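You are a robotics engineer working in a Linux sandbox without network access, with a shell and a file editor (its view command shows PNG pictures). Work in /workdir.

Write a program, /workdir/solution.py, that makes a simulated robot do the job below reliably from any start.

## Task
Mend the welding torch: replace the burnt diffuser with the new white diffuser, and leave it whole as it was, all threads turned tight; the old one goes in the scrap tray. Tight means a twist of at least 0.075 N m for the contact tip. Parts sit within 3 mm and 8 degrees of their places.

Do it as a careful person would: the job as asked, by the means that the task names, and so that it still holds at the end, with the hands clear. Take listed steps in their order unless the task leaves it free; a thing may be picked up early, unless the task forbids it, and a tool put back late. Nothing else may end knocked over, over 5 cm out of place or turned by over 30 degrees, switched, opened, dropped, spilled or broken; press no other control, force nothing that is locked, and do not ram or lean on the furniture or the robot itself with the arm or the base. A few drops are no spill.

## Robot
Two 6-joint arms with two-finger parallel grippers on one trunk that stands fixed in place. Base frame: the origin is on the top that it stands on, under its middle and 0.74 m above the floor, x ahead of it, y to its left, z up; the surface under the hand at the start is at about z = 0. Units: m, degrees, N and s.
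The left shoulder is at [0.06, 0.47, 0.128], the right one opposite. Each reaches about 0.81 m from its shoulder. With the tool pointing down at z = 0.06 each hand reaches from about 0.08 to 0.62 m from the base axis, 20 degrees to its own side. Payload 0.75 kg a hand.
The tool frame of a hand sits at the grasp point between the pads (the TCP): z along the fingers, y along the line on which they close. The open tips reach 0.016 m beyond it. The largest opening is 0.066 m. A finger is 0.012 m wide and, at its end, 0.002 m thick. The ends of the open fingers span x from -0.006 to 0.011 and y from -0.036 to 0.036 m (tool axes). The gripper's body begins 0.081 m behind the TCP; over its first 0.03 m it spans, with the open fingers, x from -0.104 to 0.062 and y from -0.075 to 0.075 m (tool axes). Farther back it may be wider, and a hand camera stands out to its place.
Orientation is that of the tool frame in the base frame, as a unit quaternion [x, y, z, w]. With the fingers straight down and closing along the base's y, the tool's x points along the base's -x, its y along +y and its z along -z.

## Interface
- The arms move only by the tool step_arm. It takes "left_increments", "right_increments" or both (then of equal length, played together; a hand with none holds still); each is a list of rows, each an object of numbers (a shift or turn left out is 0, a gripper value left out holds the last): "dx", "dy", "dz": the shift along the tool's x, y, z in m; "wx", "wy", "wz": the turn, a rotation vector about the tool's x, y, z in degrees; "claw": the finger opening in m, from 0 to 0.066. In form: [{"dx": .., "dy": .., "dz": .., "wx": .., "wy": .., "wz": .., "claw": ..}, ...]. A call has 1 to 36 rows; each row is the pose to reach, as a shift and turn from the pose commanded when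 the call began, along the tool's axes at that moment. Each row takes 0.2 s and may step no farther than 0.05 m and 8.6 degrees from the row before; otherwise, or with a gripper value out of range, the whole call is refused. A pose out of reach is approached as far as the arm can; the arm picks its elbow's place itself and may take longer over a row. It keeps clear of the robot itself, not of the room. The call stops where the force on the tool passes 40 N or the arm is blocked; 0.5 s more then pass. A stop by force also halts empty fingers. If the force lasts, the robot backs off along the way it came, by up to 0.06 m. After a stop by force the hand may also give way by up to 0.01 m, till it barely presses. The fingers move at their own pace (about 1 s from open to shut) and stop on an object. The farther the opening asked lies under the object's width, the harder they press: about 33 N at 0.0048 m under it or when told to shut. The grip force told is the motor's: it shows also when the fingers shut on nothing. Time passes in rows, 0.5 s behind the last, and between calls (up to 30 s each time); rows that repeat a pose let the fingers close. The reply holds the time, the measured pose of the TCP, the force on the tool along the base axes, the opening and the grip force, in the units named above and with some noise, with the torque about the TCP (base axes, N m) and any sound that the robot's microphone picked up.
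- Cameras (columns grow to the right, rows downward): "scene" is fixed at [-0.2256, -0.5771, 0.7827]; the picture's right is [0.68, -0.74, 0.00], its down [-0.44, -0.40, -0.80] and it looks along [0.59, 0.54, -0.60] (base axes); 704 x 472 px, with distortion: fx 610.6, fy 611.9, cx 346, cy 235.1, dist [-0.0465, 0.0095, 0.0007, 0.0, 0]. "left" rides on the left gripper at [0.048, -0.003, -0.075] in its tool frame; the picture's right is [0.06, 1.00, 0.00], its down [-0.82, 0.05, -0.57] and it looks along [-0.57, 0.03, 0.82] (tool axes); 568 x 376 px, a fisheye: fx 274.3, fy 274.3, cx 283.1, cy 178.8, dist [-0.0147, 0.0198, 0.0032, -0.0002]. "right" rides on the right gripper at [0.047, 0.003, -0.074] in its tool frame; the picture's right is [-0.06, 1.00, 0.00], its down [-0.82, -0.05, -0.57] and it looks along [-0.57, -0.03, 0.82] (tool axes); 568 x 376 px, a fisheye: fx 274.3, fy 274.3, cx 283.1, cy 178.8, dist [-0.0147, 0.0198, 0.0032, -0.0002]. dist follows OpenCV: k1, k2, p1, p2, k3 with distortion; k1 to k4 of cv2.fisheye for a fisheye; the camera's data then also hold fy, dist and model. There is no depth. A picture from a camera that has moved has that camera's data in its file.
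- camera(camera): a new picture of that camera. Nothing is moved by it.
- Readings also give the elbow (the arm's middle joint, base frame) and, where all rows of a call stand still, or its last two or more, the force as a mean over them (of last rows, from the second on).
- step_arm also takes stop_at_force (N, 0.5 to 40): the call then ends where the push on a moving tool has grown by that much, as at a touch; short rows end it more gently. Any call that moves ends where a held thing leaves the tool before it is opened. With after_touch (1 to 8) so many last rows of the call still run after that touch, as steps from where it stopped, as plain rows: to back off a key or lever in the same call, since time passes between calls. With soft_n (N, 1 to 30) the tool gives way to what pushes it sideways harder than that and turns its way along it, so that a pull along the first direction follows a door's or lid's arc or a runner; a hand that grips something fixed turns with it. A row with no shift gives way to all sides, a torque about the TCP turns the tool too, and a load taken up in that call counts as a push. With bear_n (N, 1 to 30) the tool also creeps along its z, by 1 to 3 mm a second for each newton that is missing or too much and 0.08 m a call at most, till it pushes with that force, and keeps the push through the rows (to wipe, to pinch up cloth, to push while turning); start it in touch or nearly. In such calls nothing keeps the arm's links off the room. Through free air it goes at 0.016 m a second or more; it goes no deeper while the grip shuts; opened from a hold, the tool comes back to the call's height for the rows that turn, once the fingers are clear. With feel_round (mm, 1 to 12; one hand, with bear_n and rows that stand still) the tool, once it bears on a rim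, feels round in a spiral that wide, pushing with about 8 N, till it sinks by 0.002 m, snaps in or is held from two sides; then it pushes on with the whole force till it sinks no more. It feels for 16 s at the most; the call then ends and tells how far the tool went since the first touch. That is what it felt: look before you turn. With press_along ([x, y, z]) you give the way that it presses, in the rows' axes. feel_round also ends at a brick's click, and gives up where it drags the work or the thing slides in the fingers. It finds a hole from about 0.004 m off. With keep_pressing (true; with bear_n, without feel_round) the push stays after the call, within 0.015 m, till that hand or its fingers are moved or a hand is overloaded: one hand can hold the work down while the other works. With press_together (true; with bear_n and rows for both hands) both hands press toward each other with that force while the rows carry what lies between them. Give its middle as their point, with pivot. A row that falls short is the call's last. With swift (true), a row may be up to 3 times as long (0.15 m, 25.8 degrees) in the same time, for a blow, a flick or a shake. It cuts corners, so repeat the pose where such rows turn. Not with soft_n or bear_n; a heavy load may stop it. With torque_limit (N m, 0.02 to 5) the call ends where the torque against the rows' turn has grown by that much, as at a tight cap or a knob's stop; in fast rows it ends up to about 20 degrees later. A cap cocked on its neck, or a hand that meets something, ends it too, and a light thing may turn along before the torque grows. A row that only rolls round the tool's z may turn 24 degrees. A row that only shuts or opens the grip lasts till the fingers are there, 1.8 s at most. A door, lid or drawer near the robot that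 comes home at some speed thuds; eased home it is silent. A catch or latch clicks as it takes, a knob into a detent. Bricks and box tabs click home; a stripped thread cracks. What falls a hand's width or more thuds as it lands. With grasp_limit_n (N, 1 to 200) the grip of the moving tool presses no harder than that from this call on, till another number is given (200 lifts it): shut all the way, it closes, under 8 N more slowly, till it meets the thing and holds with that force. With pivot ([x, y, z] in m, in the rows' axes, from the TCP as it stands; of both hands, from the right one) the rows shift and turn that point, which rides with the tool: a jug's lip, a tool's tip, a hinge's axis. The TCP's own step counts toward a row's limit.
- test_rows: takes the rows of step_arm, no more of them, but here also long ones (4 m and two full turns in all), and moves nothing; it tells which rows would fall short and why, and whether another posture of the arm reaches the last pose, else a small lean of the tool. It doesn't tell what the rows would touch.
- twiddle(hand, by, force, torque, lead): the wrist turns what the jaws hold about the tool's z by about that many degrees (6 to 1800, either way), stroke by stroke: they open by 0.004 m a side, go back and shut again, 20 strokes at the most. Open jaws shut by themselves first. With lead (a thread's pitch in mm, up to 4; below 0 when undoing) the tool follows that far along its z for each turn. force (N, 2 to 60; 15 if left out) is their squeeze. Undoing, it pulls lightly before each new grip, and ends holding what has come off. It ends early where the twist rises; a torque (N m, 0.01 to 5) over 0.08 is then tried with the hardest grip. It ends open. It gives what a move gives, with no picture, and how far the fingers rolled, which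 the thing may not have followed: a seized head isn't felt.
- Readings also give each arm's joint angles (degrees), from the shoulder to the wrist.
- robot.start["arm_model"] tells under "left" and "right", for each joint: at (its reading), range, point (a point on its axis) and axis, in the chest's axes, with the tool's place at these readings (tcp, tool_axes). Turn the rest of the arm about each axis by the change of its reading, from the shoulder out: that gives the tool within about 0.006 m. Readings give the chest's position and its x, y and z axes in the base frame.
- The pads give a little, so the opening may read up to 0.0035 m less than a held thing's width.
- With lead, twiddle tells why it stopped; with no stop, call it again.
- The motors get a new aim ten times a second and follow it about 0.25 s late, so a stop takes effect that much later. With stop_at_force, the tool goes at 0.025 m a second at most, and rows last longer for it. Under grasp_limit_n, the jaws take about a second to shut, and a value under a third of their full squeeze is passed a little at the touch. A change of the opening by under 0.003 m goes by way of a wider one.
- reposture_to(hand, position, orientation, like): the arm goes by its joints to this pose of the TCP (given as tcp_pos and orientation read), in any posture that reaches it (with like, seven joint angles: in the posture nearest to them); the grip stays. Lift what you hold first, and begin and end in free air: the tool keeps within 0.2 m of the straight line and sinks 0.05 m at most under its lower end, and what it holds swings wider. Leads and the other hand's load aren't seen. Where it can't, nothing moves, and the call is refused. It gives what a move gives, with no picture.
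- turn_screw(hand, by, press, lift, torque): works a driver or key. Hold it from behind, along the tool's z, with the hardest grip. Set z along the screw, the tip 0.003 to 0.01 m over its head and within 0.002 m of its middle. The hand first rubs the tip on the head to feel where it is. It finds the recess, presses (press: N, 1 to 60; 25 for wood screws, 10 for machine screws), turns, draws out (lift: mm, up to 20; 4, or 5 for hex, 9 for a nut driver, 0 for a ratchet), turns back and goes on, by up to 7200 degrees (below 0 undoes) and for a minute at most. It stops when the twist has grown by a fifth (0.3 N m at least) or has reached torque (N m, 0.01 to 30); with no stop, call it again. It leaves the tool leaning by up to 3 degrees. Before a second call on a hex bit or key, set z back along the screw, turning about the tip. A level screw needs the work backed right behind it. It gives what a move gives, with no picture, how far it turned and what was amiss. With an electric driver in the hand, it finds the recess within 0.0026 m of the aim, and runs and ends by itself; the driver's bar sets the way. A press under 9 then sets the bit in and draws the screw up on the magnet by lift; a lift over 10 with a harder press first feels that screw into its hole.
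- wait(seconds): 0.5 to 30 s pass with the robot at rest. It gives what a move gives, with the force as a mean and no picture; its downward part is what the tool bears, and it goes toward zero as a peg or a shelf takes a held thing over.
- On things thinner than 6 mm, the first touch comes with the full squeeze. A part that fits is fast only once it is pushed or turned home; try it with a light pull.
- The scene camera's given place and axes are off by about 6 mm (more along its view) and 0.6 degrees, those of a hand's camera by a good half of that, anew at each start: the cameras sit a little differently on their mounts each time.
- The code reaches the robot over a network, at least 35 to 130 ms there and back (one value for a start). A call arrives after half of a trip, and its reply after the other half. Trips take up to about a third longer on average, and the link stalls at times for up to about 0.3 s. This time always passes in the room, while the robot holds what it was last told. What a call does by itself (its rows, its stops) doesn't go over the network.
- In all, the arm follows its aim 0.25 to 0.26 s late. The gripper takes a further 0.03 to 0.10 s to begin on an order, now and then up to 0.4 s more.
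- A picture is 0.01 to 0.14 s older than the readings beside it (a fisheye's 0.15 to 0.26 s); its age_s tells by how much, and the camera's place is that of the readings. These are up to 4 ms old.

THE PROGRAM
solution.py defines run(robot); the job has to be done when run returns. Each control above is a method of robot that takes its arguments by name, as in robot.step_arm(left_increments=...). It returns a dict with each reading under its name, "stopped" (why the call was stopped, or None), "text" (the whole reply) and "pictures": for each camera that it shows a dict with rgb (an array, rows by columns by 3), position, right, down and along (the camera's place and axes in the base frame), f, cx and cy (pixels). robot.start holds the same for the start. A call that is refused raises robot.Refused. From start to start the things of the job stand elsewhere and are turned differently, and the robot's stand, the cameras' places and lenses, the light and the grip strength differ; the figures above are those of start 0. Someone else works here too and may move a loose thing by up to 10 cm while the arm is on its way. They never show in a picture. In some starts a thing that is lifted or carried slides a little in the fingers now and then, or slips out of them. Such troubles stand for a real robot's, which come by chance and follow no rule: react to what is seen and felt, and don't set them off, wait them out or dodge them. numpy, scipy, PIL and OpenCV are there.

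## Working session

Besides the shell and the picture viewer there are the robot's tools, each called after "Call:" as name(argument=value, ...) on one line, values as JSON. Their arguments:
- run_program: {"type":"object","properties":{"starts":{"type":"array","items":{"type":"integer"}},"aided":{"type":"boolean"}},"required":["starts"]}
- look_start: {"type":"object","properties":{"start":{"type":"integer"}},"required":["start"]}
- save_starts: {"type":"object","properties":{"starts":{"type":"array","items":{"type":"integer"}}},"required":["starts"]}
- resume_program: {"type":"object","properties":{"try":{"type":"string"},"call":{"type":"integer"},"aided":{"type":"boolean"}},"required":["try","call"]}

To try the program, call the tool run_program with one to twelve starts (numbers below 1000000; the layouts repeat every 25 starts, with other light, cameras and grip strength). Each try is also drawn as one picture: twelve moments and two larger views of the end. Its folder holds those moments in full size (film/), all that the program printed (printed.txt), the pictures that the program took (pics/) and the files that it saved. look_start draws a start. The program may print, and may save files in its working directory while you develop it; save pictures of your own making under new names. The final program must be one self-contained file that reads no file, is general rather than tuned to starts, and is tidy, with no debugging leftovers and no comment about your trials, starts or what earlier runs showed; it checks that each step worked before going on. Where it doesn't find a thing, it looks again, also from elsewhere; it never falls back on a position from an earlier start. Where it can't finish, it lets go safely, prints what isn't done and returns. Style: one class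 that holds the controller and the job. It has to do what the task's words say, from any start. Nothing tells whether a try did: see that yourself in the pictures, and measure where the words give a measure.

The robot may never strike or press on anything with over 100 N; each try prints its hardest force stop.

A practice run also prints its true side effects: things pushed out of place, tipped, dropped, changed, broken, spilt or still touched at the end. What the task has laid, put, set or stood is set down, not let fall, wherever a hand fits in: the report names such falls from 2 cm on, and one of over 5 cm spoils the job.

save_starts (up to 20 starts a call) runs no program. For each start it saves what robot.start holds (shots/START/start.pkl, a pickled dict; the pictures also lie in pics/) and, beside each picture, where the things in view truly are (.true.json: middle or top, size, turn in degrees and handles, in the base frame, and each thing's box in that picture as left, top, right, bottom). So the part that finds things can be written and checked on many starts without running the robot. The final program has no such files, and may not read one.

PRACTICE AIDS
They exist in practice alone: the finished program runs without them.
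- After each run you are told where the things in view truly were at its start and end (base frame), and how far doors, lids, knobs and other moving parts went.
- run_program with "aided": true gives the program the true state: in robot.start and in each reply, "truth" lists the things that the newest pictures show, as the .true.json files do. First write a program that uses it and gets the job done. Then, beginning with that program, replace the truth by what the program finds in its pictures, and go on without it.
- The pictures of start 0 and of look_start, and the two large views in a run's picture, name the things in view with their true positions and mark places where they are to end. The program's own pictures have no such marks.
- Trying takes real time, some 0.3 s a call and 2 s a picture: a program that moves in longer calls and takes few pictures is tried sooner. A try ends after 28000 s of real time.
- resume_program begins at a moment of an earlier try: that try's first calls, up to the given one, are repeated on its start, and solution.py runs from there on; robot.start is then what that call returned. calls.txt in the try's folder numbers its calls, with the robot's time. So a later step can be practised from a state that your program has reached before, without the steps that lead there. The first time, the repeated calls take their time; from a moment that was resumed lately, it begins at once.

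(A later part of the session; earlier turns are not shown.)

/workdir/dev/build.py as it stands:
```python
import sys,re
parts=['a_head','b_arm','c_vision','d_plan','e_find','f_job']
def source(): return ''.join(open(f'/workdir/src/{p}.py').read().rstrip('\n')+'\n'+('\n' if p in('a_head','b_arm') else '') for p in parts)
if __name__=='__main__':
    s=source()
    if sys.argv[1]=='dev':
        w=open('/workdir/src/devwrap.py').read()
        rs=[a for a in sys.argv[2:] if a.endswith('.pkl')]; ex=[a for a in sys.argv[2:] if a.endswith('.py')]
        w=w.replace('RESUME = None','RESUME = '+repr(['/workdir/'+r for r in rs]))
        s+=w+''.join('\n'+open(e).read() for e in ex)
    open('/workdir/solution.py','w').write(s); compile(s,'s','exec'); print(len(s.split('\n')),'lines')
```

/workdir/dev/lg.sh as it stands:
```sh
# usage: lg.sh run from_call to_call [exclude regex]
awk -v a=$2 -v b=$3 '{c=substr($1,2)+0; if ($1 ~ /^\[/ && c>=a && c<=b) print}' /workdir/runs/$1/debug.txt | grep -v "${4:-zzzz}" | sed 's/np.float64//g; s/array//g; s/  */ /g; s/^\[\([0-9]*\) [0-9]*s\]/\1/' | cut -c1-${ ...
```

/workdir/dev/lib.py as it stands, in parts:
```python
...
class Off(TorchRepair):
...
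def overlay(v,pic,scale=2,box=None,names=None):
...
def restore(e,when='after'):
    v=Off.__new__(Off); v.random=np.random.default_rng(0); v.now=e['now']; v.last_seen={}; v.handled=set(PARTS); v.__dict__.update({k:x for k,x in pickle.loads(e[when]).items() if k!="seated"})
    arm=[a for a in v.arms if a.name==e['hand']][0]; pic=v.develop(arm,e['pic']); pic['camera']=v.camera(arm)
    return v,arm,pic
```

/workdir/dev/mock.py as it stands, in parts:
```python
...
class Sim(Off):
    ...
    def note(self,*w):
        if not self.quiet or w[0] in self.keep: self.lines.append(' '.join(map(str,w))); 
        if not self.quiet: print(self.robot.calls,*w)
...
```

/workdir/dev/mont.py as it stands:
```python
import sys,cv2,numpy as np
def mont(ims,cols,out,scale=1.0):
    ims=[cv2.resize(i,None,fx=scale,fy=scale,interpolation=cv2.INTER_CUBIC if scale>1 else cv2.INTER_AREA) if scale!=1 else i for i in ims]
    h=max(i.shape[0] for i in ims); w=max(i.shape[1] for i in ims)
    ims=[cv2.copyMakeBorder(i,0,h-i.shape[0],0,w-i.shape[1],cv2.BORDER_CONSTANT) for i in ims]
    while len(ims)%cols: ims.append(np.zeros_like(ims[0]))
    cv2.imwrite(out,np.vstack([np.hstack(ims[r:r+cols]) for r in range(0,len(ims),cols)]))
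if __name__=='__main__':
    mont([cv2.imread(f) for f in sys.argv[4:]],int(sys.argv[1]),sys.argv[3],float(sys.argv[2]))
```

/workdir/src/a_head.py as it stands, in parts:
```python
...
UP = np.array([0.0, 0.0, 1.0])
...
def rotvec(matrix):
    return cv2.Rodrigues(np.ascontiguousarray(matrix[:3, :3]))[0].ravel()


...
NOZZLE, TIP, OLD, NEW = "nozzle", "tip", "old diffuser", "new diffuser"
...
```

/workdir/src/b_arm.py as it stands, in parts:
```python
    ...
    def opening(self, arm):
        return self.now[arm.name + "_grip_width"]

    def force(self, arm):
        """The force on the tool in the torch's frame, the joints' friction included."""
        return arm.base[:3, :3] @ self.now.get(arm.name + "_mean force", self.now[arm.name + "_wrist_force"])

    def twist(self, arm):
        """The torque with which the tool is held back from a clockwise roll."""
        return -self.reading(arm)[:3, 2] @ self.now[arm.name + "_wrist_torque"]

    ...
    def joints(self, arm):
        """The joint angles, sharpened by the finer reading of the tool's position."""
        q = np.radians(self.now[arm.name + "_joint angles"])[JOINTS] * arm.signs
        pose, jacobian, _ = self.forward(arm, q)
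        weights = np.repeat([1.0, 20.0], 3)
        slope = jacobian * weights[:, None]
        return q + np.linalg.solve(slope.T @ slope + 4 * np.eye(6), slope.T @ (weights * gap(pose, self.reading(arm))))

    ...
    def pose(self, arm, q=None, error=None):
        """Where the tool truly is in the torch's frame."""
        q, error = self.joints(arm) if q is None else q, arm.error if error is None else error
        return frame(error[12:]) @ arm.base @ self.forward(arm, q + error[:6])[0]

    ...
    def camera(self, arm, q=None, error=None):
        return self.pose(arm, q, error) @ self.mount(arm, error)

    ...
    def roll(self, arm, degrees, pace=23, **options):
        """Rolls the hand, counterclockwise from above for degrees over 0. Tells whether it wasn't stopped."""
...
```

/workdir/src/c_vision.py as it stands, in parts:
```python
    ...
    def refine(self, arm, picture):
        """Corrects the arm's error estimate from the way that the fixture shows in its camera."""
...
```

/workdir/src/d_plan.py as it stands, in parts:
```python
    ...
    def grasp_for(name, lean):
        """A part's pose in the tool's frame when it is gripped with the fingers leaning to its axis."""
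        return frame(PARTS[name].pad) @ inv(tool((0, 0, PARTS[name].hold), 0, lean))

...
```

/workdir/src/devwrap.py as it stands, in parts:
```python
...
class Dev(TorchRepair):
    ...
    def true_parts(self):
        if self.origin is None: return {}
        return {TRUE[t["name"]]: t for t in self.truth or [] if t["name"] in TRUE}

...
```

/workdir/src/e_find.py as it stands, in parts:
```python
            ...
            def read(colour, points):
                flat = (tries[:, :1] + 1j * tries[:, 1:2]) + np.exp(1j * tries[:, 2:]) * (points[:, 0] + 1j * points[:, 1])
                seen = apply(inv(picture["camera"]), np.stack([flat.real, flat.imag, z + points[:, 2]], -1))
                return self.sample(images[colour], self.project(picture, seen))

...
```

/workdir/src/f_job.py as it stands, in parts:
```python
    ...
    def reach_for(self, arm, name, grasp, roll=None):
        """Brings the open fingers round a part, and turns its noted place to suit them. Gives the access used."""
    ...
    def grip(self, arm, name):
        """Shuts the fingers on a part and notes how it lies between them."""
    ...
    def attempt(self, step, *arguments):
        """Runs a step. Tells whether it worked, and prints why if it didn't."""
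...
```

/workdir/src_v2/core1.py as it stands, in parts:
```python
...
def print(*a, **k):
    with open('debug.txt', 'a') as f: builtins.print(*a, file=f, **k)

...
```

View /workdir/v/a.png

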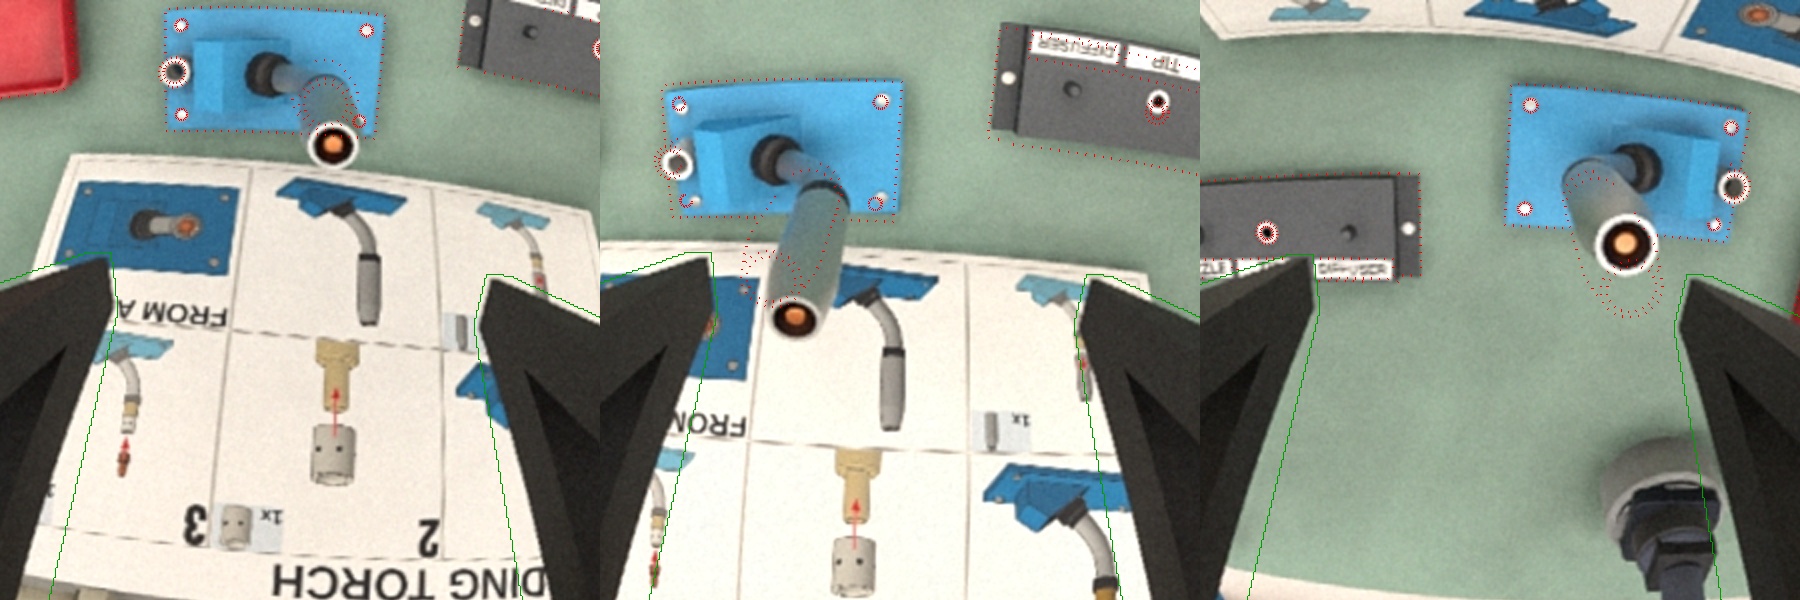

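```bash
cd /workdir && cat > dev/t11.py <<'EOF'
exec(open('/workdir/dev/lib.py').read())
Off.quiet=True
import sys,glob
rows=[]
for run in sorted(glob.glob('/workdir/runs/023_start*')):
    log=pickle.load(open(f'{run}/log.pkl','rb')); out=[]
    for i,e in enumerate(log[:48]):
        v,arm,pic=restore(e)
        if not arm.tied: continue
        v.last=None
        ok=v.refine(arm,pic)
        if v.last is None: continue
        E,miss,found=v.last; met=found&(abs(miss)<1); head=E[:,2]>.08
        if len(E)>25: out.append(f"{i}{'' if ok else '!'}:{met[~head].mean() if (~head).any() else 0:.1f}/{met[head].sum()}of{head.sum()}")
    print(run[-8:],' '.join(out))
EOF
python3 dev/t11.py 2>&1
```

```text
3_start0 1:1.0/68of75 2:1.0/73of76 4:0.9/54of72 5:1.0/72of88 6:1.0/64of68 7:1.0/160of191 8:0.9/0of15 9:0.9/2of10 10:1.0/62of73 11:1.0/74of104 12:0.9/19of22 13:1.0/56of77 14:0.9/64of72 17:1.0/29of39 18:1.0/73of87 19:1.0/61of82 20:1.0/36of50 21:0.9/32of41 22:1.0/26of50 23:1.0/52of77 24:1.0/48of84 25:1.0/29of50 26:1.0/45of76 27:1.0/70of89 28:1.0/57of84 29:1.0/38of53 30:0.9/32of41 31:1.0/25of50 32:1.0/44of76 33:1.0/69of88 34:1.0/60of87 35:1.0/36of51 36:0.9/31of41 37:1.0/32of49 38:1.0/47of77 39:1.0/64of90 40:1.0/61of85 41:1.0/33of52 42:0.9/33of43 43:1.0/29of50 44:1.0/47of75 45:1.0/67of86 46:1.0/59of86 47:1.0/41of52
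_start10 1:0.9/75of76 2:1.0/62of75 4:1.0/75of89 5:1.0/80of82 6:0.9/0of0 7:0.9/0of6 8:0.9/0of4 9:1.0/59of63 10:1.0/155of178 11:0.7/33of48 12:0.7/34of50 13:0.9/0of4 14:0.9/0of6 15:0.9/0of4 16:1.0/53of72 17:1.0/67of100 18:1.0/36of40 19:1.0/54of65 20:1.0/66of72 21:1.0/0of0 22:0.9/4of5 23:1.0/30of33 24:1.0/0of0 25:1.0/80of106 26:1.0/76of114 27:1.0/79of124 28:1.0/14of25 29:0.9/15of26 30:1.0/17of31 31:0.9/35of59 32:1.0/28of38 33:1.0/27of35 34:1.0/85of95
_start12 1:1.0/75of76 2:1.0/75of76 4:0.9/80of93 5:1.0/91of91 6:0.9/0of0 7:0.9/0of0 8:0.9/0of0 9:1.0/68of71 10:1.0/152of184 11:0.8/2of11 12:0.8/0of4 13:1.0/67of76 14:1.0/79of104 15:1.0/29of33 16:1.0/68of88 17:0.9/61of70 18:0.8/0of0 19:0.9/0of0 20:1.0/20of21 21!:0.6/0of0 22:1.0/69of77 23:0.9/0of0 24:0.9/82of106 25:0.9/72of102 26:0.9/29of34 27:1.0/15of29 28:1.0/24of41 29:0.8/0of3 30:1.0/25of32 31:1.0/23of30 32:1.0/90of101
_start14 1!:0.6/10of79 2:0.9/10of78 4:1.0/69of88 5:1.0/79of84 6:0.8/21of70 7:0.8/13of74 8:0.8/11of72 9:0.8/15of73 10:0.8/11of74 11:0.8/11of72 12:0.8/12of74 13:0.8/12of72 14:0.8/9of69 15:0.8/17of73 16:0.8/11of70 17:0.8/13of71 18:0.8/11of74 19:0.8/14of74 20:0.8/14of73
_start16 1:1.0/48of50 2:1.0/54of55 4:1.0/84of84 5:1.0/82of84 6:0.9/83of86 7:1.0/192of218 8:0.8/0of0 9:0.9/0of0 10:1.0/54of70 11:1.0/72of108 12:1.0/21of35 13:1.0/40of54 14:1.0/64of71 15:1.0/0of0 16:0.9/0of0 17:0.9/16of21 18:0.9/0of0 19:1.0/108of128 20:1.0/88of108 21:0.9/44of54 22:1.0/13of23 23:1.0/19of30 24:0.8/21of47 25:1.0/25of36 26:1.0/37of43 27:1.0/82of110
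3_start2 1:0.9/75of78 2:1.0/72of77 4:0.9/60of86 5:0.9/74of88 6!:0.7/16of77 7:0.8/0of0 8:0.8/0of0 9:1.0/68of72 10:1.0/140of214 11:0.9/7of29 12:0.9/6of24 13:1.0/58of79 14:1.0/73of118 15:0.9/21of26 16:0.9/63of87 17:1.0/56of71 20:1.0/39of57 21:0.8/22of30 22:0.8/76of110 23:0.9/73of97 24:0.8/24of28 25:1.0/13of26 26:0.9/20of34 27:0.9/6of25 28:1.0/27of36 29:1.0/18of34 30:1.0/99of107
3_start3 1:1.0/62of74 2:1.0/56of57 4:0.9/77of88 5:1.0/70of79 6:1.0/59of71 7:1.0/148of191 8:0.9/0of0 9:0.9/0of0 10:1.0/65of74 11:1.0/80of111 12:1.0/40of46 13:1.0/52of72 14:0.9/63of71 16:0.9/0of0 17:0.9/63of72 18:1.0/40of63 19:0.9/0of0 20:1.0/0of0 21:1.0/0of0 22:1.0/0of0 23:1.0/15of27 24:1.0/21of33 25:0.9/0of0 26:1.0/37of45 27:1.0/33of36 28:1.0/52of113
3_start4 1:1.0/76of76 2:1.0/75of76 4:0.9/77of91 5:1.0/85of88 6:0.7/0of0 7:0.8/0of4 8:0.9/0of0 9:1.0/69of71 10:1.0/154of185 11:1.0/15of28 12:1.0/15of30 13:1.0/57of73 14:1.0/67of107 15:0.9/18of21 16:1.0/65of86 17:0.9/31of70 19:1.0/0of0 20:0.9/12of13 21:0.9/0of0 22:0.9/84of110 23:0.9/80of101 24:0.9/19of24 25:1.0/16of25 26:1.0/19of31 27:1.0/5of28 28:1.0/29of33 29:1.0/23of32 30:1.0/97of99
3_start7 1:0.9/77of78 2:1.0/57of58 4:1.0/71of83 5:1.0/73of76 6:1.0/78of80 7:1.0/155of191 8:0.7/31of45 9:0.6/30of45 10:1.0/56of71 11:1.0/78of105 18!:0.8/11of14 23!:0.7/14of18 24:0.9/11of14 25:1.0/14of17 34!:1.0/15of20 47!:1.0/16of20
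3_start8 1:1.0/67of79 2:1.0/76of76 4:1.0/67of87 5:0.9/79of83 6:0.9/0of3 7:0.6/0of0 8:0.8/0of0 9:1.0/66of71 10:1.0/130of193 11:0.9/22of60 12:0.9/23of42 13:1.0/60of76 14:1.0/76of114 15:0.9/29of41 16:1.0/49of71 17:1.0/55of69 18:0.8/1of2 19:0.9/8of13 20:1.0/21of25 21:0.9/0of0 22:0.9/80of110 23:0.9/65of92 24:0.9/37of43 25:1.0/14of26 26:1.0/23of33 27:0.9/16of35 28:1.0/30of37 29:1.0/29of40 30:1.0/98of103
```

```bash
cd /workdir && grep "tour\|search new" runs/023_start0/debug.txt | sed 's/np.float64//g; s/array//g; s/  */ /g' | cut -c1-190 | head -8; grep -n "leaflet" shots/0/pics/*left.true.json shots/0/*.true.json 2>/dev/null | head -3; cat > /tmp/a.py <<'EOF'
exec(open('/workdir/dev/lib.py').read())
log=pickle.load(open('/workdir/runs/023_start0/log.pkl','rb'))
print([(i,e['call'],e['hand']) for i,e in enumerate(log[:30])])
ims=[]
for i in (1,2,5,22):
    v,arm,pic=restore(log[i]); 
    print(i,{k:(p[:3,3]*1e3).round(1).tolist() for k,p in v.places.items()})
    ims.append(overlay(v,pic,2,(134,0,434,260)))
cv2.imwrite('/workdir/v/a.png',np.vstack([np.hstack(ims[:2]),np.hstack(ims[2:])]))
print([t for t in log[0]['truth'] if 'leaf' in t['name']], np.degrees(rotvec(v.places['leaflet'])), np.degrees(rotvec(v.arms[0].base)))
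EOF
python3 /tmp/a.py
```

```text
[7 10s] search new diffuser [(0.54, [49.0, -22.0]), (0.49, [-76.0, 123.0]), (0.39, [81.0, 41.0]), (0.44, [-77.0, 239.0]), (0.37, [-76.0, 261.0])]
[7 10s] search new diffuser [(0.47, [39.0, -32.0]), (0.47, [-78.0, 253.0]), (0.43, [-77.0, 250.0]), (0.49, [-76.0, 108.0]), (0.36, [-75.0, 139.0])]
[228 322s] search new diffuser [(0.68, [50.0, -25.0]), (0.2, [-57.0, 100.0]), (0.2, [-15.0, -84.0]), (0.19, [99.0, -270.0]), (0.27, [-75.0, 200.0])]
[228 322s] search new diffuser [(0.59, [37.0, -21.0]), (0.6, [60.0, -26.0]), (0.25, [-92.0, 189.0]), (0.19, [29.0, 30.0]), (0.19, [16.0, -19.0])]
[228 322s] tour new diffuser 0.89 [ 46.3 -24.2 -0.2]
[256 360s] tour tip 0.77 [ 0.1 0.1 144. ]
[329 458s] search new diffuser [(0.61, [49.0, -24.0]), (0.19, [-15.0, -33.0]), (0.19, [99.0, -271.0]), (0.2, [4.0, -17.0]), (0.26, [-80.0, 193.0])]
[329 458s] search new diffuser [(0.64, [37.0, -23.0]), (0.19, [-11.0, -66.0]), (0.19, [2.0, -80.0]), (0.21, [17.0, -18.0]), (0.18, [-12.0, -49.0])]
shots/0/pics/000_left.true.json:1:{"time_s": 0.0, "things": [{"name": "white diffuser", "centre": [0.354, 0.126, 0.02], "size": [0.02, 0.02, 0.024], "yaw": -41.0, "tilt": 0, "foot_top_z": [0.008, 0.032], "box": [147, 63, 167, 81]}, {"name": "contact tip", "centre": [0.31, 0.15, 0.163], "size": [0.015, 0.018, 0.045], "yaw": -90.0, "tilt": 0, "foot_top_z": [0.14, 0.185], "box": [113, 59, 126, 74]}, {"name": "gas nozzle", "centre": [0.31, 0.15, 0.145], "size": [0.027, 0.027, 0.084], "yaw": -90.0, "tilt": 0, "foot_top_z": [0.103, 0.187], "box": [105, 38, 163, 81]}, {"name": "torch scrap", "top": [0.26, -0.09, 0.004], "size": [0.124, 0.104], "yaw": -90.0}, {"name": "torch leaflet", "centre": [0.513, 0.069, 0.133], "size": [0.42, 0.193, 0.265], "yaw": -92.0, "tilt": 0, "foot_top_z":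 [0.0, 0.265], "box": [24, 88, 262, 321]}]}
[(0, 7, 'left'), (1, 10, 'left'), (2, 13, 'left'), (3, 17, 'right'), (4, 20, 'right'), (5, 23, 'right'), (6, 27, 'left'), (7, 39, 'left'), (8, 56, 'left'), (9, 75, 'left'), (10, 78, 'left'), (11, 85, 'left'), (12, 147, 'right'), (13, 155, 'right'), (14, 164, 'right'), (15, 167, 'right'), (16, 183, 'right'), (17, 186, 'right'), (18, 190, 'left'), (19, 201, 'left'), (20, 217, 'left'), (21, 228, 'left'), (22, 231, 'left'), (23, 238, 'left'), (24, 256, 'left'), (25, 259, 'left'), (26, 266, 'left'), (27, 288, 'left'), (28, 300, 'left'), (29, 318, 'left')]
1 {'base': [0.0, 0.0, 0.0], 'torch': [0.0, 0.0, 0.0], 'nozzle': [0.0, 0.0, 103.0], 'tip': [0.0, 0.0, 140.0], 'old diffuser': [0.0, 0.0, 125.0], 'leaflet': [101.0, -71.9, 0.0], 'tray': [-50.5, -239.3, 0.0], 'new diffuser': [47.5, -23.5, -0.3]}
2 {'base': [0.0, 0.0, 0.0], 'torch': [0.0, 0.0, 0.0], 'nozzle': [0.0, 0.0, 103.0], 'tip': [0.0, 0.0, 140.0], 'old diffuser': [0.0, 0.0, 125.0], 'leaflet': [101.0, -71.9, 0.0], 'tray': [-50.5, -239.3, 0.0], 'new diffuser': [47.5, -23.5, -0.3]}
5 {'base': [0.0, 0.0, 0.0], 'torch': [0.0, 0.0, 0.0], 'nozzle': [0.0, 0.0, 103.0], 'tip': [0.0, 0.0, 140.0], 'old diffuser': [0.0, 0.0, 125.0], 'leaflet': [101.0, -71.9, 0.0], 'tray': [-50.5, -239.3, 0.0], 'new diffuser': [47.5, -23.5, -0.3]}
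22 {'base': [0.0, 0.0, 0.0], 'torch': [0.0, 0.0, 0.0], 'leaflet': [101.0, -71.9, 0.0], 'nozzle': [-133.5, -12.2, 0.3], 'old diffuser': [-50.0, -242.1, 4.1], 'tray': [-51.5, -241.5, 0.0], 'tip': [-0.1, 0.0, 145.0], 'new diffuser': [46.3, -24.2, -0.2]}
[{'name': 'torch leaflet', 'centre': [0.513, 0.069, 0.133], 'size': [0.42, 0.193, 0.265], 'yaw': -92.0, 'tilt': 0, 'foot_top_z': [0.0, 0.265]}] [ 0.      0.     -2.3559] [0.     0.     0.7993]
```

View /workdir/v/a.png

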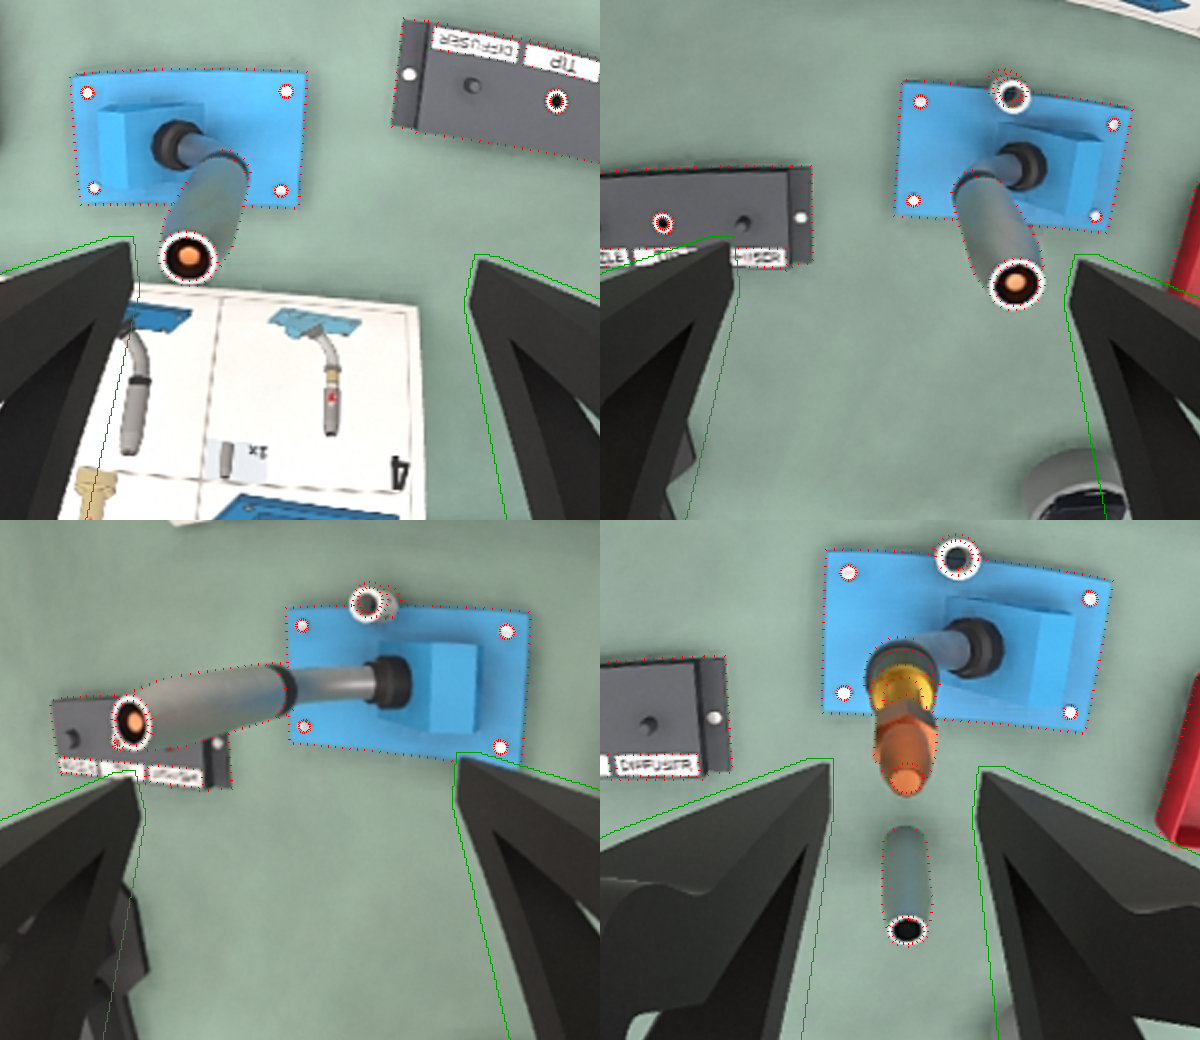

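```bash
cd /workdir && grep -n "MARK\|carry" runs/023_start7/debug.txt | cut -c1-120 | head -12; grep "refine left" runs/023_start7/debug.txt | sed -n 8,30p | sed 's/  */ /g'| cut -c1-100; for s in 12 16 2; do echo == $s; grep "wind\|creep\|rim" runs/023_start$s/debug.txt | sed 's/  */ /g; s/^\[\([0-9]*\) [0-9]*s\]/\1/' | cut -c1-60 | tr '\n' ';' ; echo; done
cat > /tmp/a.py <<'EOF'
exec(open('/workdir/dev/lib.py').read())
log=pickle.load(open('/workdir/runs/023_start7/log.pkl','rb'))
ims=[]
for i in (12,18):
    v,arm,pic=restore(log[i]); print(v.pose(arm))
    ims.append(overlay(v,pic,2,(84,0,484,300)))
cv2.imwrite('/workdir/v/a.png',np.hstack(ims))
EOF
python3 /tmp/a.py
```

```text
48:[23 46s] MARK surveyed call 23 cpu 4
49:[23 46s] MARK nozzle call 23 cpu 4
50:[23 46s] carry nozzle left 15 0.26 [-126.  -30.    0.]
126:[77 120s] MARK unscrew call 77 cpu 11
167:[147 229s] MARK old call 147 cpu 12
168:[147 229s] carry old diffuser left 42 0.97 [ -50. -240.    4.]
193:[170 259s] MARK old call 170 cpu 13
194:[170 259s] carry old diffuser left 42 0.97 [ -50. -240.    4.]
216:[192 280s] MARK old call 192 cpu 14
217:[192 280s] carry old diffuser left 42 0.97 [ -50. -240.    4.]
239:[214 300s] MARK old call 214 cpu 15
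240:[214 300s] carry old diffuser left 42 0.97 [ -50. -240.    4.]
[77 120s] refine left 99 153 [ 0.01 -0.04 0.08] [-0.1 -0.3 -0. ]
[151 241s] refine left 15 22 [-0.12 0.1 0.05] [1.2 1.6 0.2]
[154 243s] refine left 16 20 [-0.13 0.12 0.03] [1.3 1.4 0.2]
[157 246s] refine left 15 17 [-0.14 0.12 0.04] [1.3 1.4 0.2]
[160 248s] refine left 17 18 [-0.14 0.11 0.06] [1.3 1.5 0.2]
[163 250s] refine left 15 16 [-0.15 0.14 0.05] [1.4 1.4 0.1]
[173 262s] refine left 15 19 [-0.17 0.13 0.04] [1.4 1.5 0.1]
[176 264s] refine left 21 25 [-0.14 0.12 0.01] [1.5 1.4 0.1]
[179 266s] refine left 13 15 [-0.16 0.13 0.05] [1.5 1.5 0.2]
[182 269s] refine left 11 13 [-0.16 0.14 0.05] [1.5 1.4 0.2]
[185 271s] refine left 16 18 [-0.14 0.11 0.09] [1.5 1.5 0.2]
[195 282s] refine left 15 17 [-0.15 0.09 0.06] [1.2 1.6 0.3]
[198 285s] refine left 20 26 [-0.11 0.05 0.08] [1.1 1.6 0.3]
[201 287s] refine left 23 32 [-0.09 0.05 0.09] [1.2 1.6 0.3]
[204 290s] refine left 21 31 [-0.09 0.03 0.11] [1.1 1.8 0.4]
[207 292s] refine left 17 22 [-0.14 0.06 0.05] [1.1 1.7 0.1]
[217 303s] refine left 22 23 [-0.17 0.1 0.09] [1.3 1.7 0. ]
[220 306s] refine left 19 20 [-0.18 0.09 0.07] [1.2 1.7 0.1]
[223 308s] refine left 13 19 [-0.17 0.1 0.06] [1.3 1.6 0.3]
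[226 310s] refine left 15 18 [-0.18 0.07 0.1 ] [1.1 1.8 0.3]
[229 313s] refine left 14 17 [-0.17 0.08 0.08] [1.2 1.6 0.3]
[239 324s] refine left 18 20 [-0.15 0.09 0.12] [1.4 1.6 0.3]
[242 326s] refine left 16 21 [-0.16 0.09 0.08] [1.4 1.6 0.2]
== 12
294 rim -0.6;311 wind 120 False -11.9 0.023;320 wind 240 False -129.4 0.033;328 wind 240 False -129.9 0.018;335 wind 240 False -129.3 0.038;342 wind 240 False -128.9 0.03;349 wind 240 False -128.4 0.039;359 wind 240 True -100.3 0.078;360 creep 214.1 0.19;361 creep 216.0 0.287;
== 16
248 rim 1.9;264 wind 120 False 2.8 0.032;274 wind 240 False -116.7 0.065;283 wind 240 False -116.2 0.088;291 wind 240 False -114.9 0.062;301 wind 240 False -115.3 0.035;310 wind 240 False -114.7 -0.003;320 wind 240 True -45.3 0.05;321 creep 171.6 0.368;
== 2
286 rim 1.4;296 wind 120 False -7.1 0.044;305 wind 240 False -125.3 0.064;313 wind 240 False -126.0 0.039;320 wind 240 False -125.6 0.023;327 wind 240 False -125.1 0.068;334 wind 240 False -125.0 0.022;343 wind 240 True -2.6 -0.043;344 creep 119.9 0.143;345 creep 121.7 0.162;346 creep 123.6 0.202;347 creep 125.3 0.261;
[[-0.2557  0.9391  0.2296 -0.0028]
 [ 0.6993  0.3437 -0.6268  0.0042]
 [-0.6675  0.0003 -0.7446  0.1854]
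 [ 0.      0.      0.      1.    ]]
[[-0.2564  0.9392  0.2285 -0.0021]
 [ 0.7021  0.3435 -0.6238  0.0052]
 [-0.6643  0.0005 -0.7475  0.1861]
 [ 0.      0.      0.      1.    ]]
```

View /workdir/v/a.png

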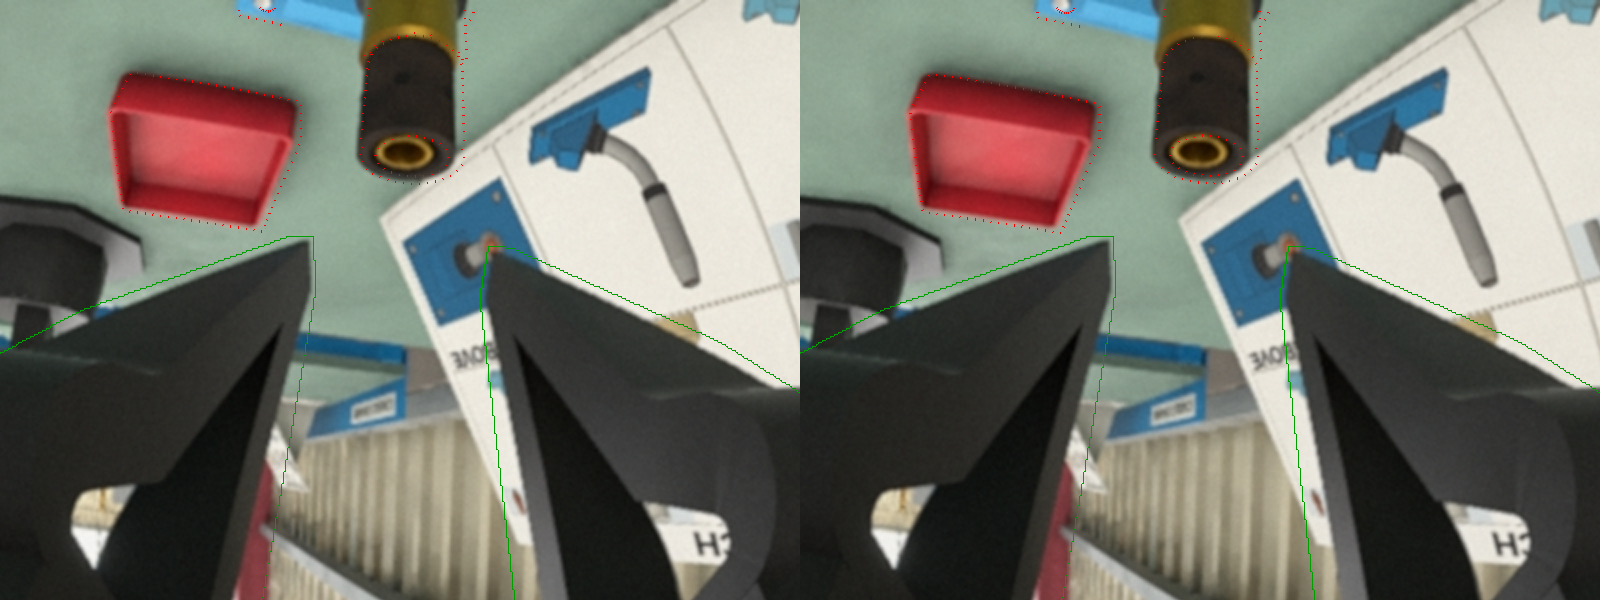

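```bash
cd /workdir && bash dev/lg.sh 023_start0 228 246 "search\|locate\|refine\|travel" | cut -c1-260; grep -n "doesn't turn" runs/023_start0/debug.txt | head -2; W=330 bash dev/lg.sh 023_start0 815 862 "search\|locate\|refine\|travel\|settle\|feed"
```

```text
228 LOOK 21 left True tcp [ 19.6 -25.2 246.7] err [ 1.9 0.5 -0.2 -3.5 1.3 0.8]
228 tour new diffuser 0.89 [ 46.3 -24.2 -0.2]
228 MARK unscrew call 228 cpu 24
231 LOOK 22 left True tcp [ 1.7 1.1 222.4] err [ 1.9 0.5 -0.2 -3.8 1.2 0.8]
231 settle [ 0.05 0.41 -0.1 ] [-1.94 -1.03 -0.47]
232 settle [ 0.07 -0.1 0.22] [ 0.14 -0.81 1.76]
233 feed [-12. 11.6 31.7] [0.2 0.3] [3.59, -4.67, 2.79]
234 feed [-12. 13.5 18.2] [ 1. -0.5] [3.83, -5.27, 2.6]
235 feed [-12. 11.5 6.6] [0.1 0.4] [0.6, -1.19, 3.49]
236 feed [-6.6 7.5 -0.9] [-1.2 -0.3] [0.13, -0.64, 3.25]
238 LOOK 23 left True tcp [ 1.6 0.6 176.1] err [ 1.9 0.5 -0.3 -3.8 1.3 0.8]
238 settle [ 0. 0.12 -0.26] [-1.81 -0.55 0.91]
239 settle [ 0.04 -0.32 0.19] [-0.24 -0.64 0.88]
240 grip tip 0.0141
243 TEXT step_arm stopped in row 1 (left hand): the held thing left the tool; the commanded pose is now the measured one ['stopped in row 1 (left hand
245 trouble the left arm was stopped
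246 trouble the tip slipped out of the fingers
1151:[849 1153s] trouble the tip doesn't turn
1170:[871 1183s] trouble the tip doesn't turn
822 LOOK 77 left True tcp [ -1. 0.8 223.4] err [ 2.3 -0.2 0.3 -3.6 1.4 1.4]
822 spotted tip 0.78 [ 0.1 -0.1 144. ] [ 0. -0. 1.]
822 trouble one hand alone can't swap the diffusers
833 LOOK 78 left True tcp [ 20.9 -28.6 246.4] err [ 2.4 -0.2 0.4 -3.6 1.4 1.4]
833 tour new diffuser 0.9 [ 46.2 -24. -0.1]
833 MARK unscrew call 833 cpu 91
836 LOOK 79 left True tcp [ 2.2 -1.7 222.6] err [ 2.5 -0.1 0.3 -3.7 1.3 1.4]
843 LOOK 80 left True tcp [ -0.4 0.5 175.5] err [ 2.5 -0.1 0.3 -3.7 1.3 1.4]
845 grip tip 0.0141
847 TEXT step_arm stopped in row 6 (left hand): the held thing left the tool; the commanded pose is now the measured one ['stopped in row 6 (left hand): the held thing left the tool; the commanded pose is now the measured one']
849 trouble the tip doesn't turn
857 MARK unscrew call 857 cpu 94
860 LOOK 81 left True tcp [ 0.8 -0.7 221.8] err [ 2.5 -0.1 0.3 -3.7 1.3 1.4]
```

```bash
cd /workdir && W=200 bash dev/lg.sh 023_start0 845 928 "search\|locate\|refine\|travel\|settle\|feed" | cut -c1-140; grep -c . runs/023_start0/calls.txt; sed -n '238,248p;845,850p' runs/023_start0/calls.txt | cut -c1-220; cat > /tmp/a.py <<'EOF'
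exec(open('/workdir/dev/lib.py').read())
log=pickle.load(open('/workdir/runs/023_start0/log.pkl','rb'))
ims=[]
for i in (23,25,26,80,81,82):
    v,arm,pic=restore(log[i]); print(i,[(t['centre'],t['yaw'],t['tilt']) for t in log[i]['truth'] if 'tip' in t['name']], v.places[TIP][2,3], np.degrees(rotvec(v.places[TIP]))[2].round(), np.degrees(np.arctan2(*v.pose(arm)[1::-1,1])).round())
    ims.append(overlay(v,pic,3,(204,50,364,230)))
cv2.imwrite('/workdir/v/a.png',np.vstack([np.hstack(ims[:3]),np.hstack(ims[3:])]))
EOF
python3 /tmp/a.py
```

```text
845 grip tip 0.0141
847 TEXT step_arm stopped in row 6 (left hand): the held thing left the tool; the commanded pose is now the measured one ['stopped in row 6 
849 trouble the tip doesn't turn
857 MARK unscrew call 857 cpu 94
860 LOOK 81 left True tcp [ 0.8 -0.7 221.8] err [ 2.5 -0.1 0.3 -3.7 1.3 1.4]
866 LOOK 82 left True tcp [ 0.5 0.3 175.5] err [ 2.5 -0.1 0.4 -3.7 1.2 1.4]
867 grip tip 0.0141
869 TEXT step_arm stopped in row 6 (left hand): the held thing left the tool; the commanded pose is now the measured one ['stopped in row 6 
871 trouble the tip doesn't turn
879 MARK unscrew call 879 cpu 97
882 LOOK 83 left True tcp [ 0.6 -1. 222.1] err [ 2.5 -0.1 0.4 -3.7 1.2 1.5]
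889 LOOK 84 left True tcp [ 0.1 -0.7 175.4] err [ 2.5 -0.1 0.4 -3.6 1.2 1.5]
890 grip tip 0.0141
892 TEXT step_arm stopped in row 6 (left hand): the held thing left the tool; the commanded pose is now the measured one ['stopped in row 6 
894 trouble the tip doesn't turn
903 MARK unscrew call 903 cpu 100
906 LOOK 85 left True tcp [ 1.8 -1. 222.1] err [ 2.5 -0.1 0.4 -3.6 1.2 1.4]
913 LOOK 86 left True tcp [ -0.4 0.5 174.9] err [ 2.5 -0.1 0.4 -3.7 1.2 1.4]
915 grip tip 0.0141
917 TEXT step_arm stopped in row 6 (left hand): the held thing left the tool; the commanded pose is now the measured one ['stopped in row 6 
919 trouble the tip doesn't turn
928 END cpu 101
928
238 339.2 s camera
239 340.6 s step_arm
240 341.6 s step_arm
241 343.5 s step_arm
242 345.3 s step_arm
243 346.1 s step_arm
244 346.9 s reposture_to
245 347.6 s reposture_to
246 348.7 s wait
247 349.5 s step_arm
248 350.5 s step_arm
845 1147.3 s step_arm
846 1149.2 s step_arm
847 1151.0 s step_arm
848 1151.8 s reposture_to
849 1152.6 s reposture_to
850 1153.6 s wait
23 [([0.31, 0.15, 0.168], 30.0, 0)] 0.1449661817899146 -180.0 -89.0
25 [([0.31, 0.15, 0.168], 7.0, 0)] 0.14397217114085697 -16.0 -106.0
26 [([0.31, 0.15, 0.168], 7.0, 0)] 0.14397217114085697 164.0 -106.0
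80 [([0.31, 0.15, 0.168], -90.0, 0)] 0.14403159498246504 -179.0 -90.0
81 [([0.31, 0.15, 0.168], -89.0, 0)] 0.14403159498246504 -179.0 -89.0
82 [([0.31, 0.15, 0.168], -89.0, 0)] 0.14403159498246504 -179.0 -89.0
```

View /workdir/v/a.png

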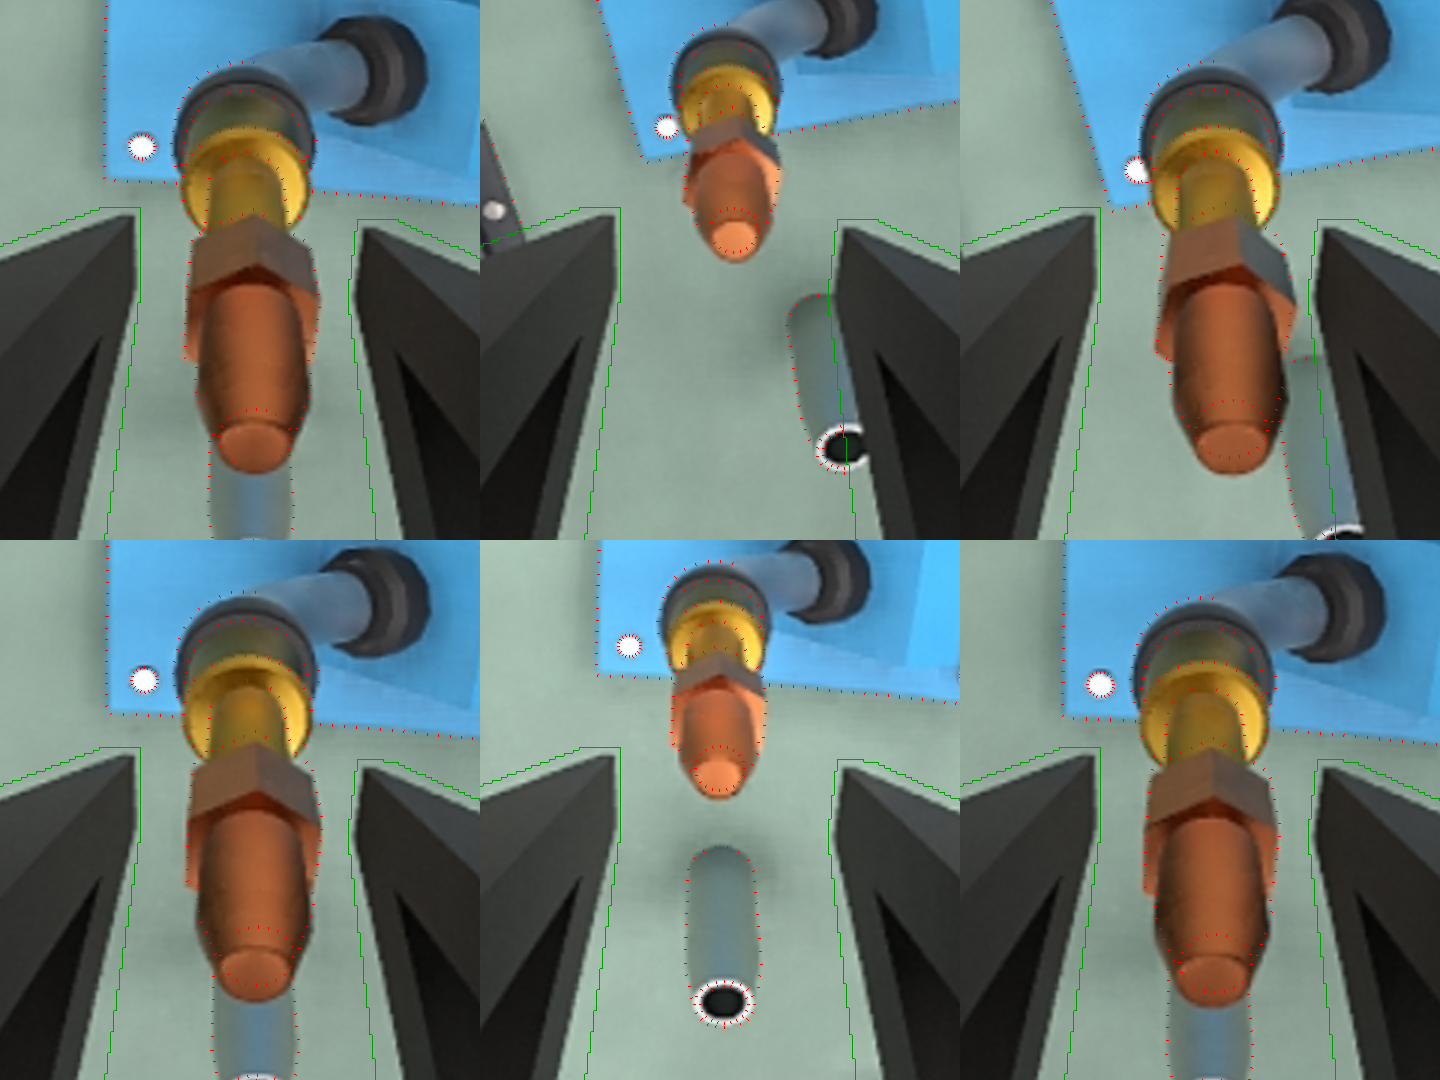

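```bash
cd /workdir && cat > dev/e15.py <<'EOF'
def go_on(self):
    arm = self.turner
    self.reach_for(arm, TIP, self.grasp_for(TIP, 0), roll=-135)
    self.grip(arm, TIP)
    def show(tag):
        rep = self.robot.camera(camera=arm.name)
        t = self.true_parts().get(TIP)
        self.note("X", tag, "q5", round(np.degrees(self.joints(arm)[5]), 1), "tw", round(self.twist(arm), 3), "w", self.opening(arm), "fz", self.force(arm)[2].round(1),
                  "z", (self.pose(arm)[2, 3] * 1e3).round(1), t and (t["centre"][2], t["yaw"], t["tilt"]))
    show("grip")
    for i in range(16):
        ok = self.roll(arm, 5 if i < 4 else 20)
        show(ok)
    ok = self.attempt(self.lift, arm, TIP, 0.015 * UP)
    show(("lift", ok, arm.part))
Dev.go_on = go_on
EOF
python3 dev/build.py dev runs/023_start0/state_unscrew.pkl dev/e15.py; grep "MARK unscrew" runs/023_start0/debug.txt | tail -1
```

```text
1573 lines
[903 1225s] MARK unscrew call 903 cpu 100
```

Call:
resume_program(try="023_start0", call=903, aided=true)

```text
start 0: the program ran to its end; ended at 1261 s after 50 calls; force stops 0; side effects: torch tip is still touched; picture: runs/024_start0/film.png
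truly, at the start (base frame, m): white diffuser middle [0.354, 0.126, 0.02], turned -41.0 degrees; contact tip middle [0.31, 0.15, 0.163], turned -90.0 degrees; gas nozzle middle [0.31, 0.15, 0.145], turned -90.0 degrees; torch scrap top [0.26, -0.09, 0.004], turned -90.0 degrees; torch leaflet middle [0.513, 0.069, 0.133], turned -92.0 degrees
truly, at the end (base frame, m): white diffuser middle [0.354, 0.126, 0.02], turned -41.0 degrees; contact tip middle [0.31, 0.15, 0.168], turned -99.0 degrees; gas nozzle middle [0.178, 0.138, 0.042], turned -113.0 degrees; burnt diffuser middle [0.26, -0.09, 0.016], turned 118.0 degrees; torch scrap top [0.26, -0.09, 0.004], turned -90.0 degrees; torch leaflet middle [0.513, 0.069, 0.133], turned -92.0 degrees; scrap tray middle [0.26, -0.09, 0.015], turned -90.0 degrees
Trouble: the left arm was stopped
```

```bash
cd /workdir; grep " X \|TEXT\|grip" runs/024_start0/debug.txt | sed 's/np.float64//g; s/  */ /g' | cut -c1-140
```

```text
[914 1241s] grip tip 0.0141
[915 1241s] X grip q5 -127.6 tw 0.007 w 0.0141 fz 2.5 z 175.4 (0.168, -89.0, 0)
[917 1242s] X True q5 -124.9 tw -0.41 w 0.0141 fz 0.7 z 175.4 (0.168, -89.0, 0)
[919 1243s] X True q5 -119.9 tw -0.396 w 0.0147 fz 2.8 z 175.4 (0.168, -89.0, 0)
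[921 1244s] X True q5 -114.7 tw -0.407 w 0.0154 fz 1.5 z 175.3 (0.168, -89.0, 0)
[923 1245s] X True q5 -109.5 tw -0.351 w 0.0157 fz 0.8 z 175.5 (0.168, -89.0, 0)
[925 1245s] X True q5 -88.9 tw -0.144 w 0.015 fz 0.9 z 175.4 (0.168, -89.0, 0)
[927 1246s] X True q5 -69.3 tw -0.259 w 0.0138 fz -1.4 z 175.4 (0.168, -91.0, 0)
[929 1247s] X True q5 -49.0 tw -0.149 w 0.0096 fz 7.9 z 175.4 (0.168, -89.0, 0)
[931 1248s] X True q5 -30.3 tw -0.464 w 0.0074 fz 7.3 z 175.5 (0.168, -89.0, 0)
[933 1249s] X True q5 -9.7 tw -0.338 w 0.0058 fz 7.4 z 175.7 (0.168, -89.0, 0)
[935 1250s] X True q5 10.4 tw -0.219 w 0.0054 fz 3.7 z 175.6 (0.168, -89.0, 0)
[937 1251s] X True q5 31.6 tw -0.01 w 0.0038 fz 1.4 z 175.6 (0.168, -89.0, 0)
[938 1251s] TEXT step_arm stopped in row 1 (left hand): the held thing left the tool; the commanded pose is now the measured one ['stopped i
[941 1254s] X False q5 51.5 tw -0.055 w 0.0 fz 2.0 z 176.2 (0.168, -89.0, 0)
[943 1255s] X True q5 70.7 tw -0.065 w 0.0 fz 0.7 z 176.0 (0.168, -89.0, 0)
[945 1256s] X True q5 90.7 tw -0.09 w 0.0 fz 2.9 z 175.9 None
[947 1256s] X True q5 110.0 tw -0.233 w 0.0 fz 3.9 z 176.2 None
[949 1257s] X True q5 131.1 tw 0.022 w 0.0 fz 3.0 z 176.0 (0.168, -99.0, 0)
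[950 1257s] TEXT step_arm None ['left hand out of reach, approached as far as the arm can: row 7 (row 7: joint 6 at its end (1 is at the sho
[953 1261s] X ('lift', False, 'tip') q5 174.8 tw -0.002 w 0.0 fz 3.5 z 175.2 (0.168, -99.0, 0)
```

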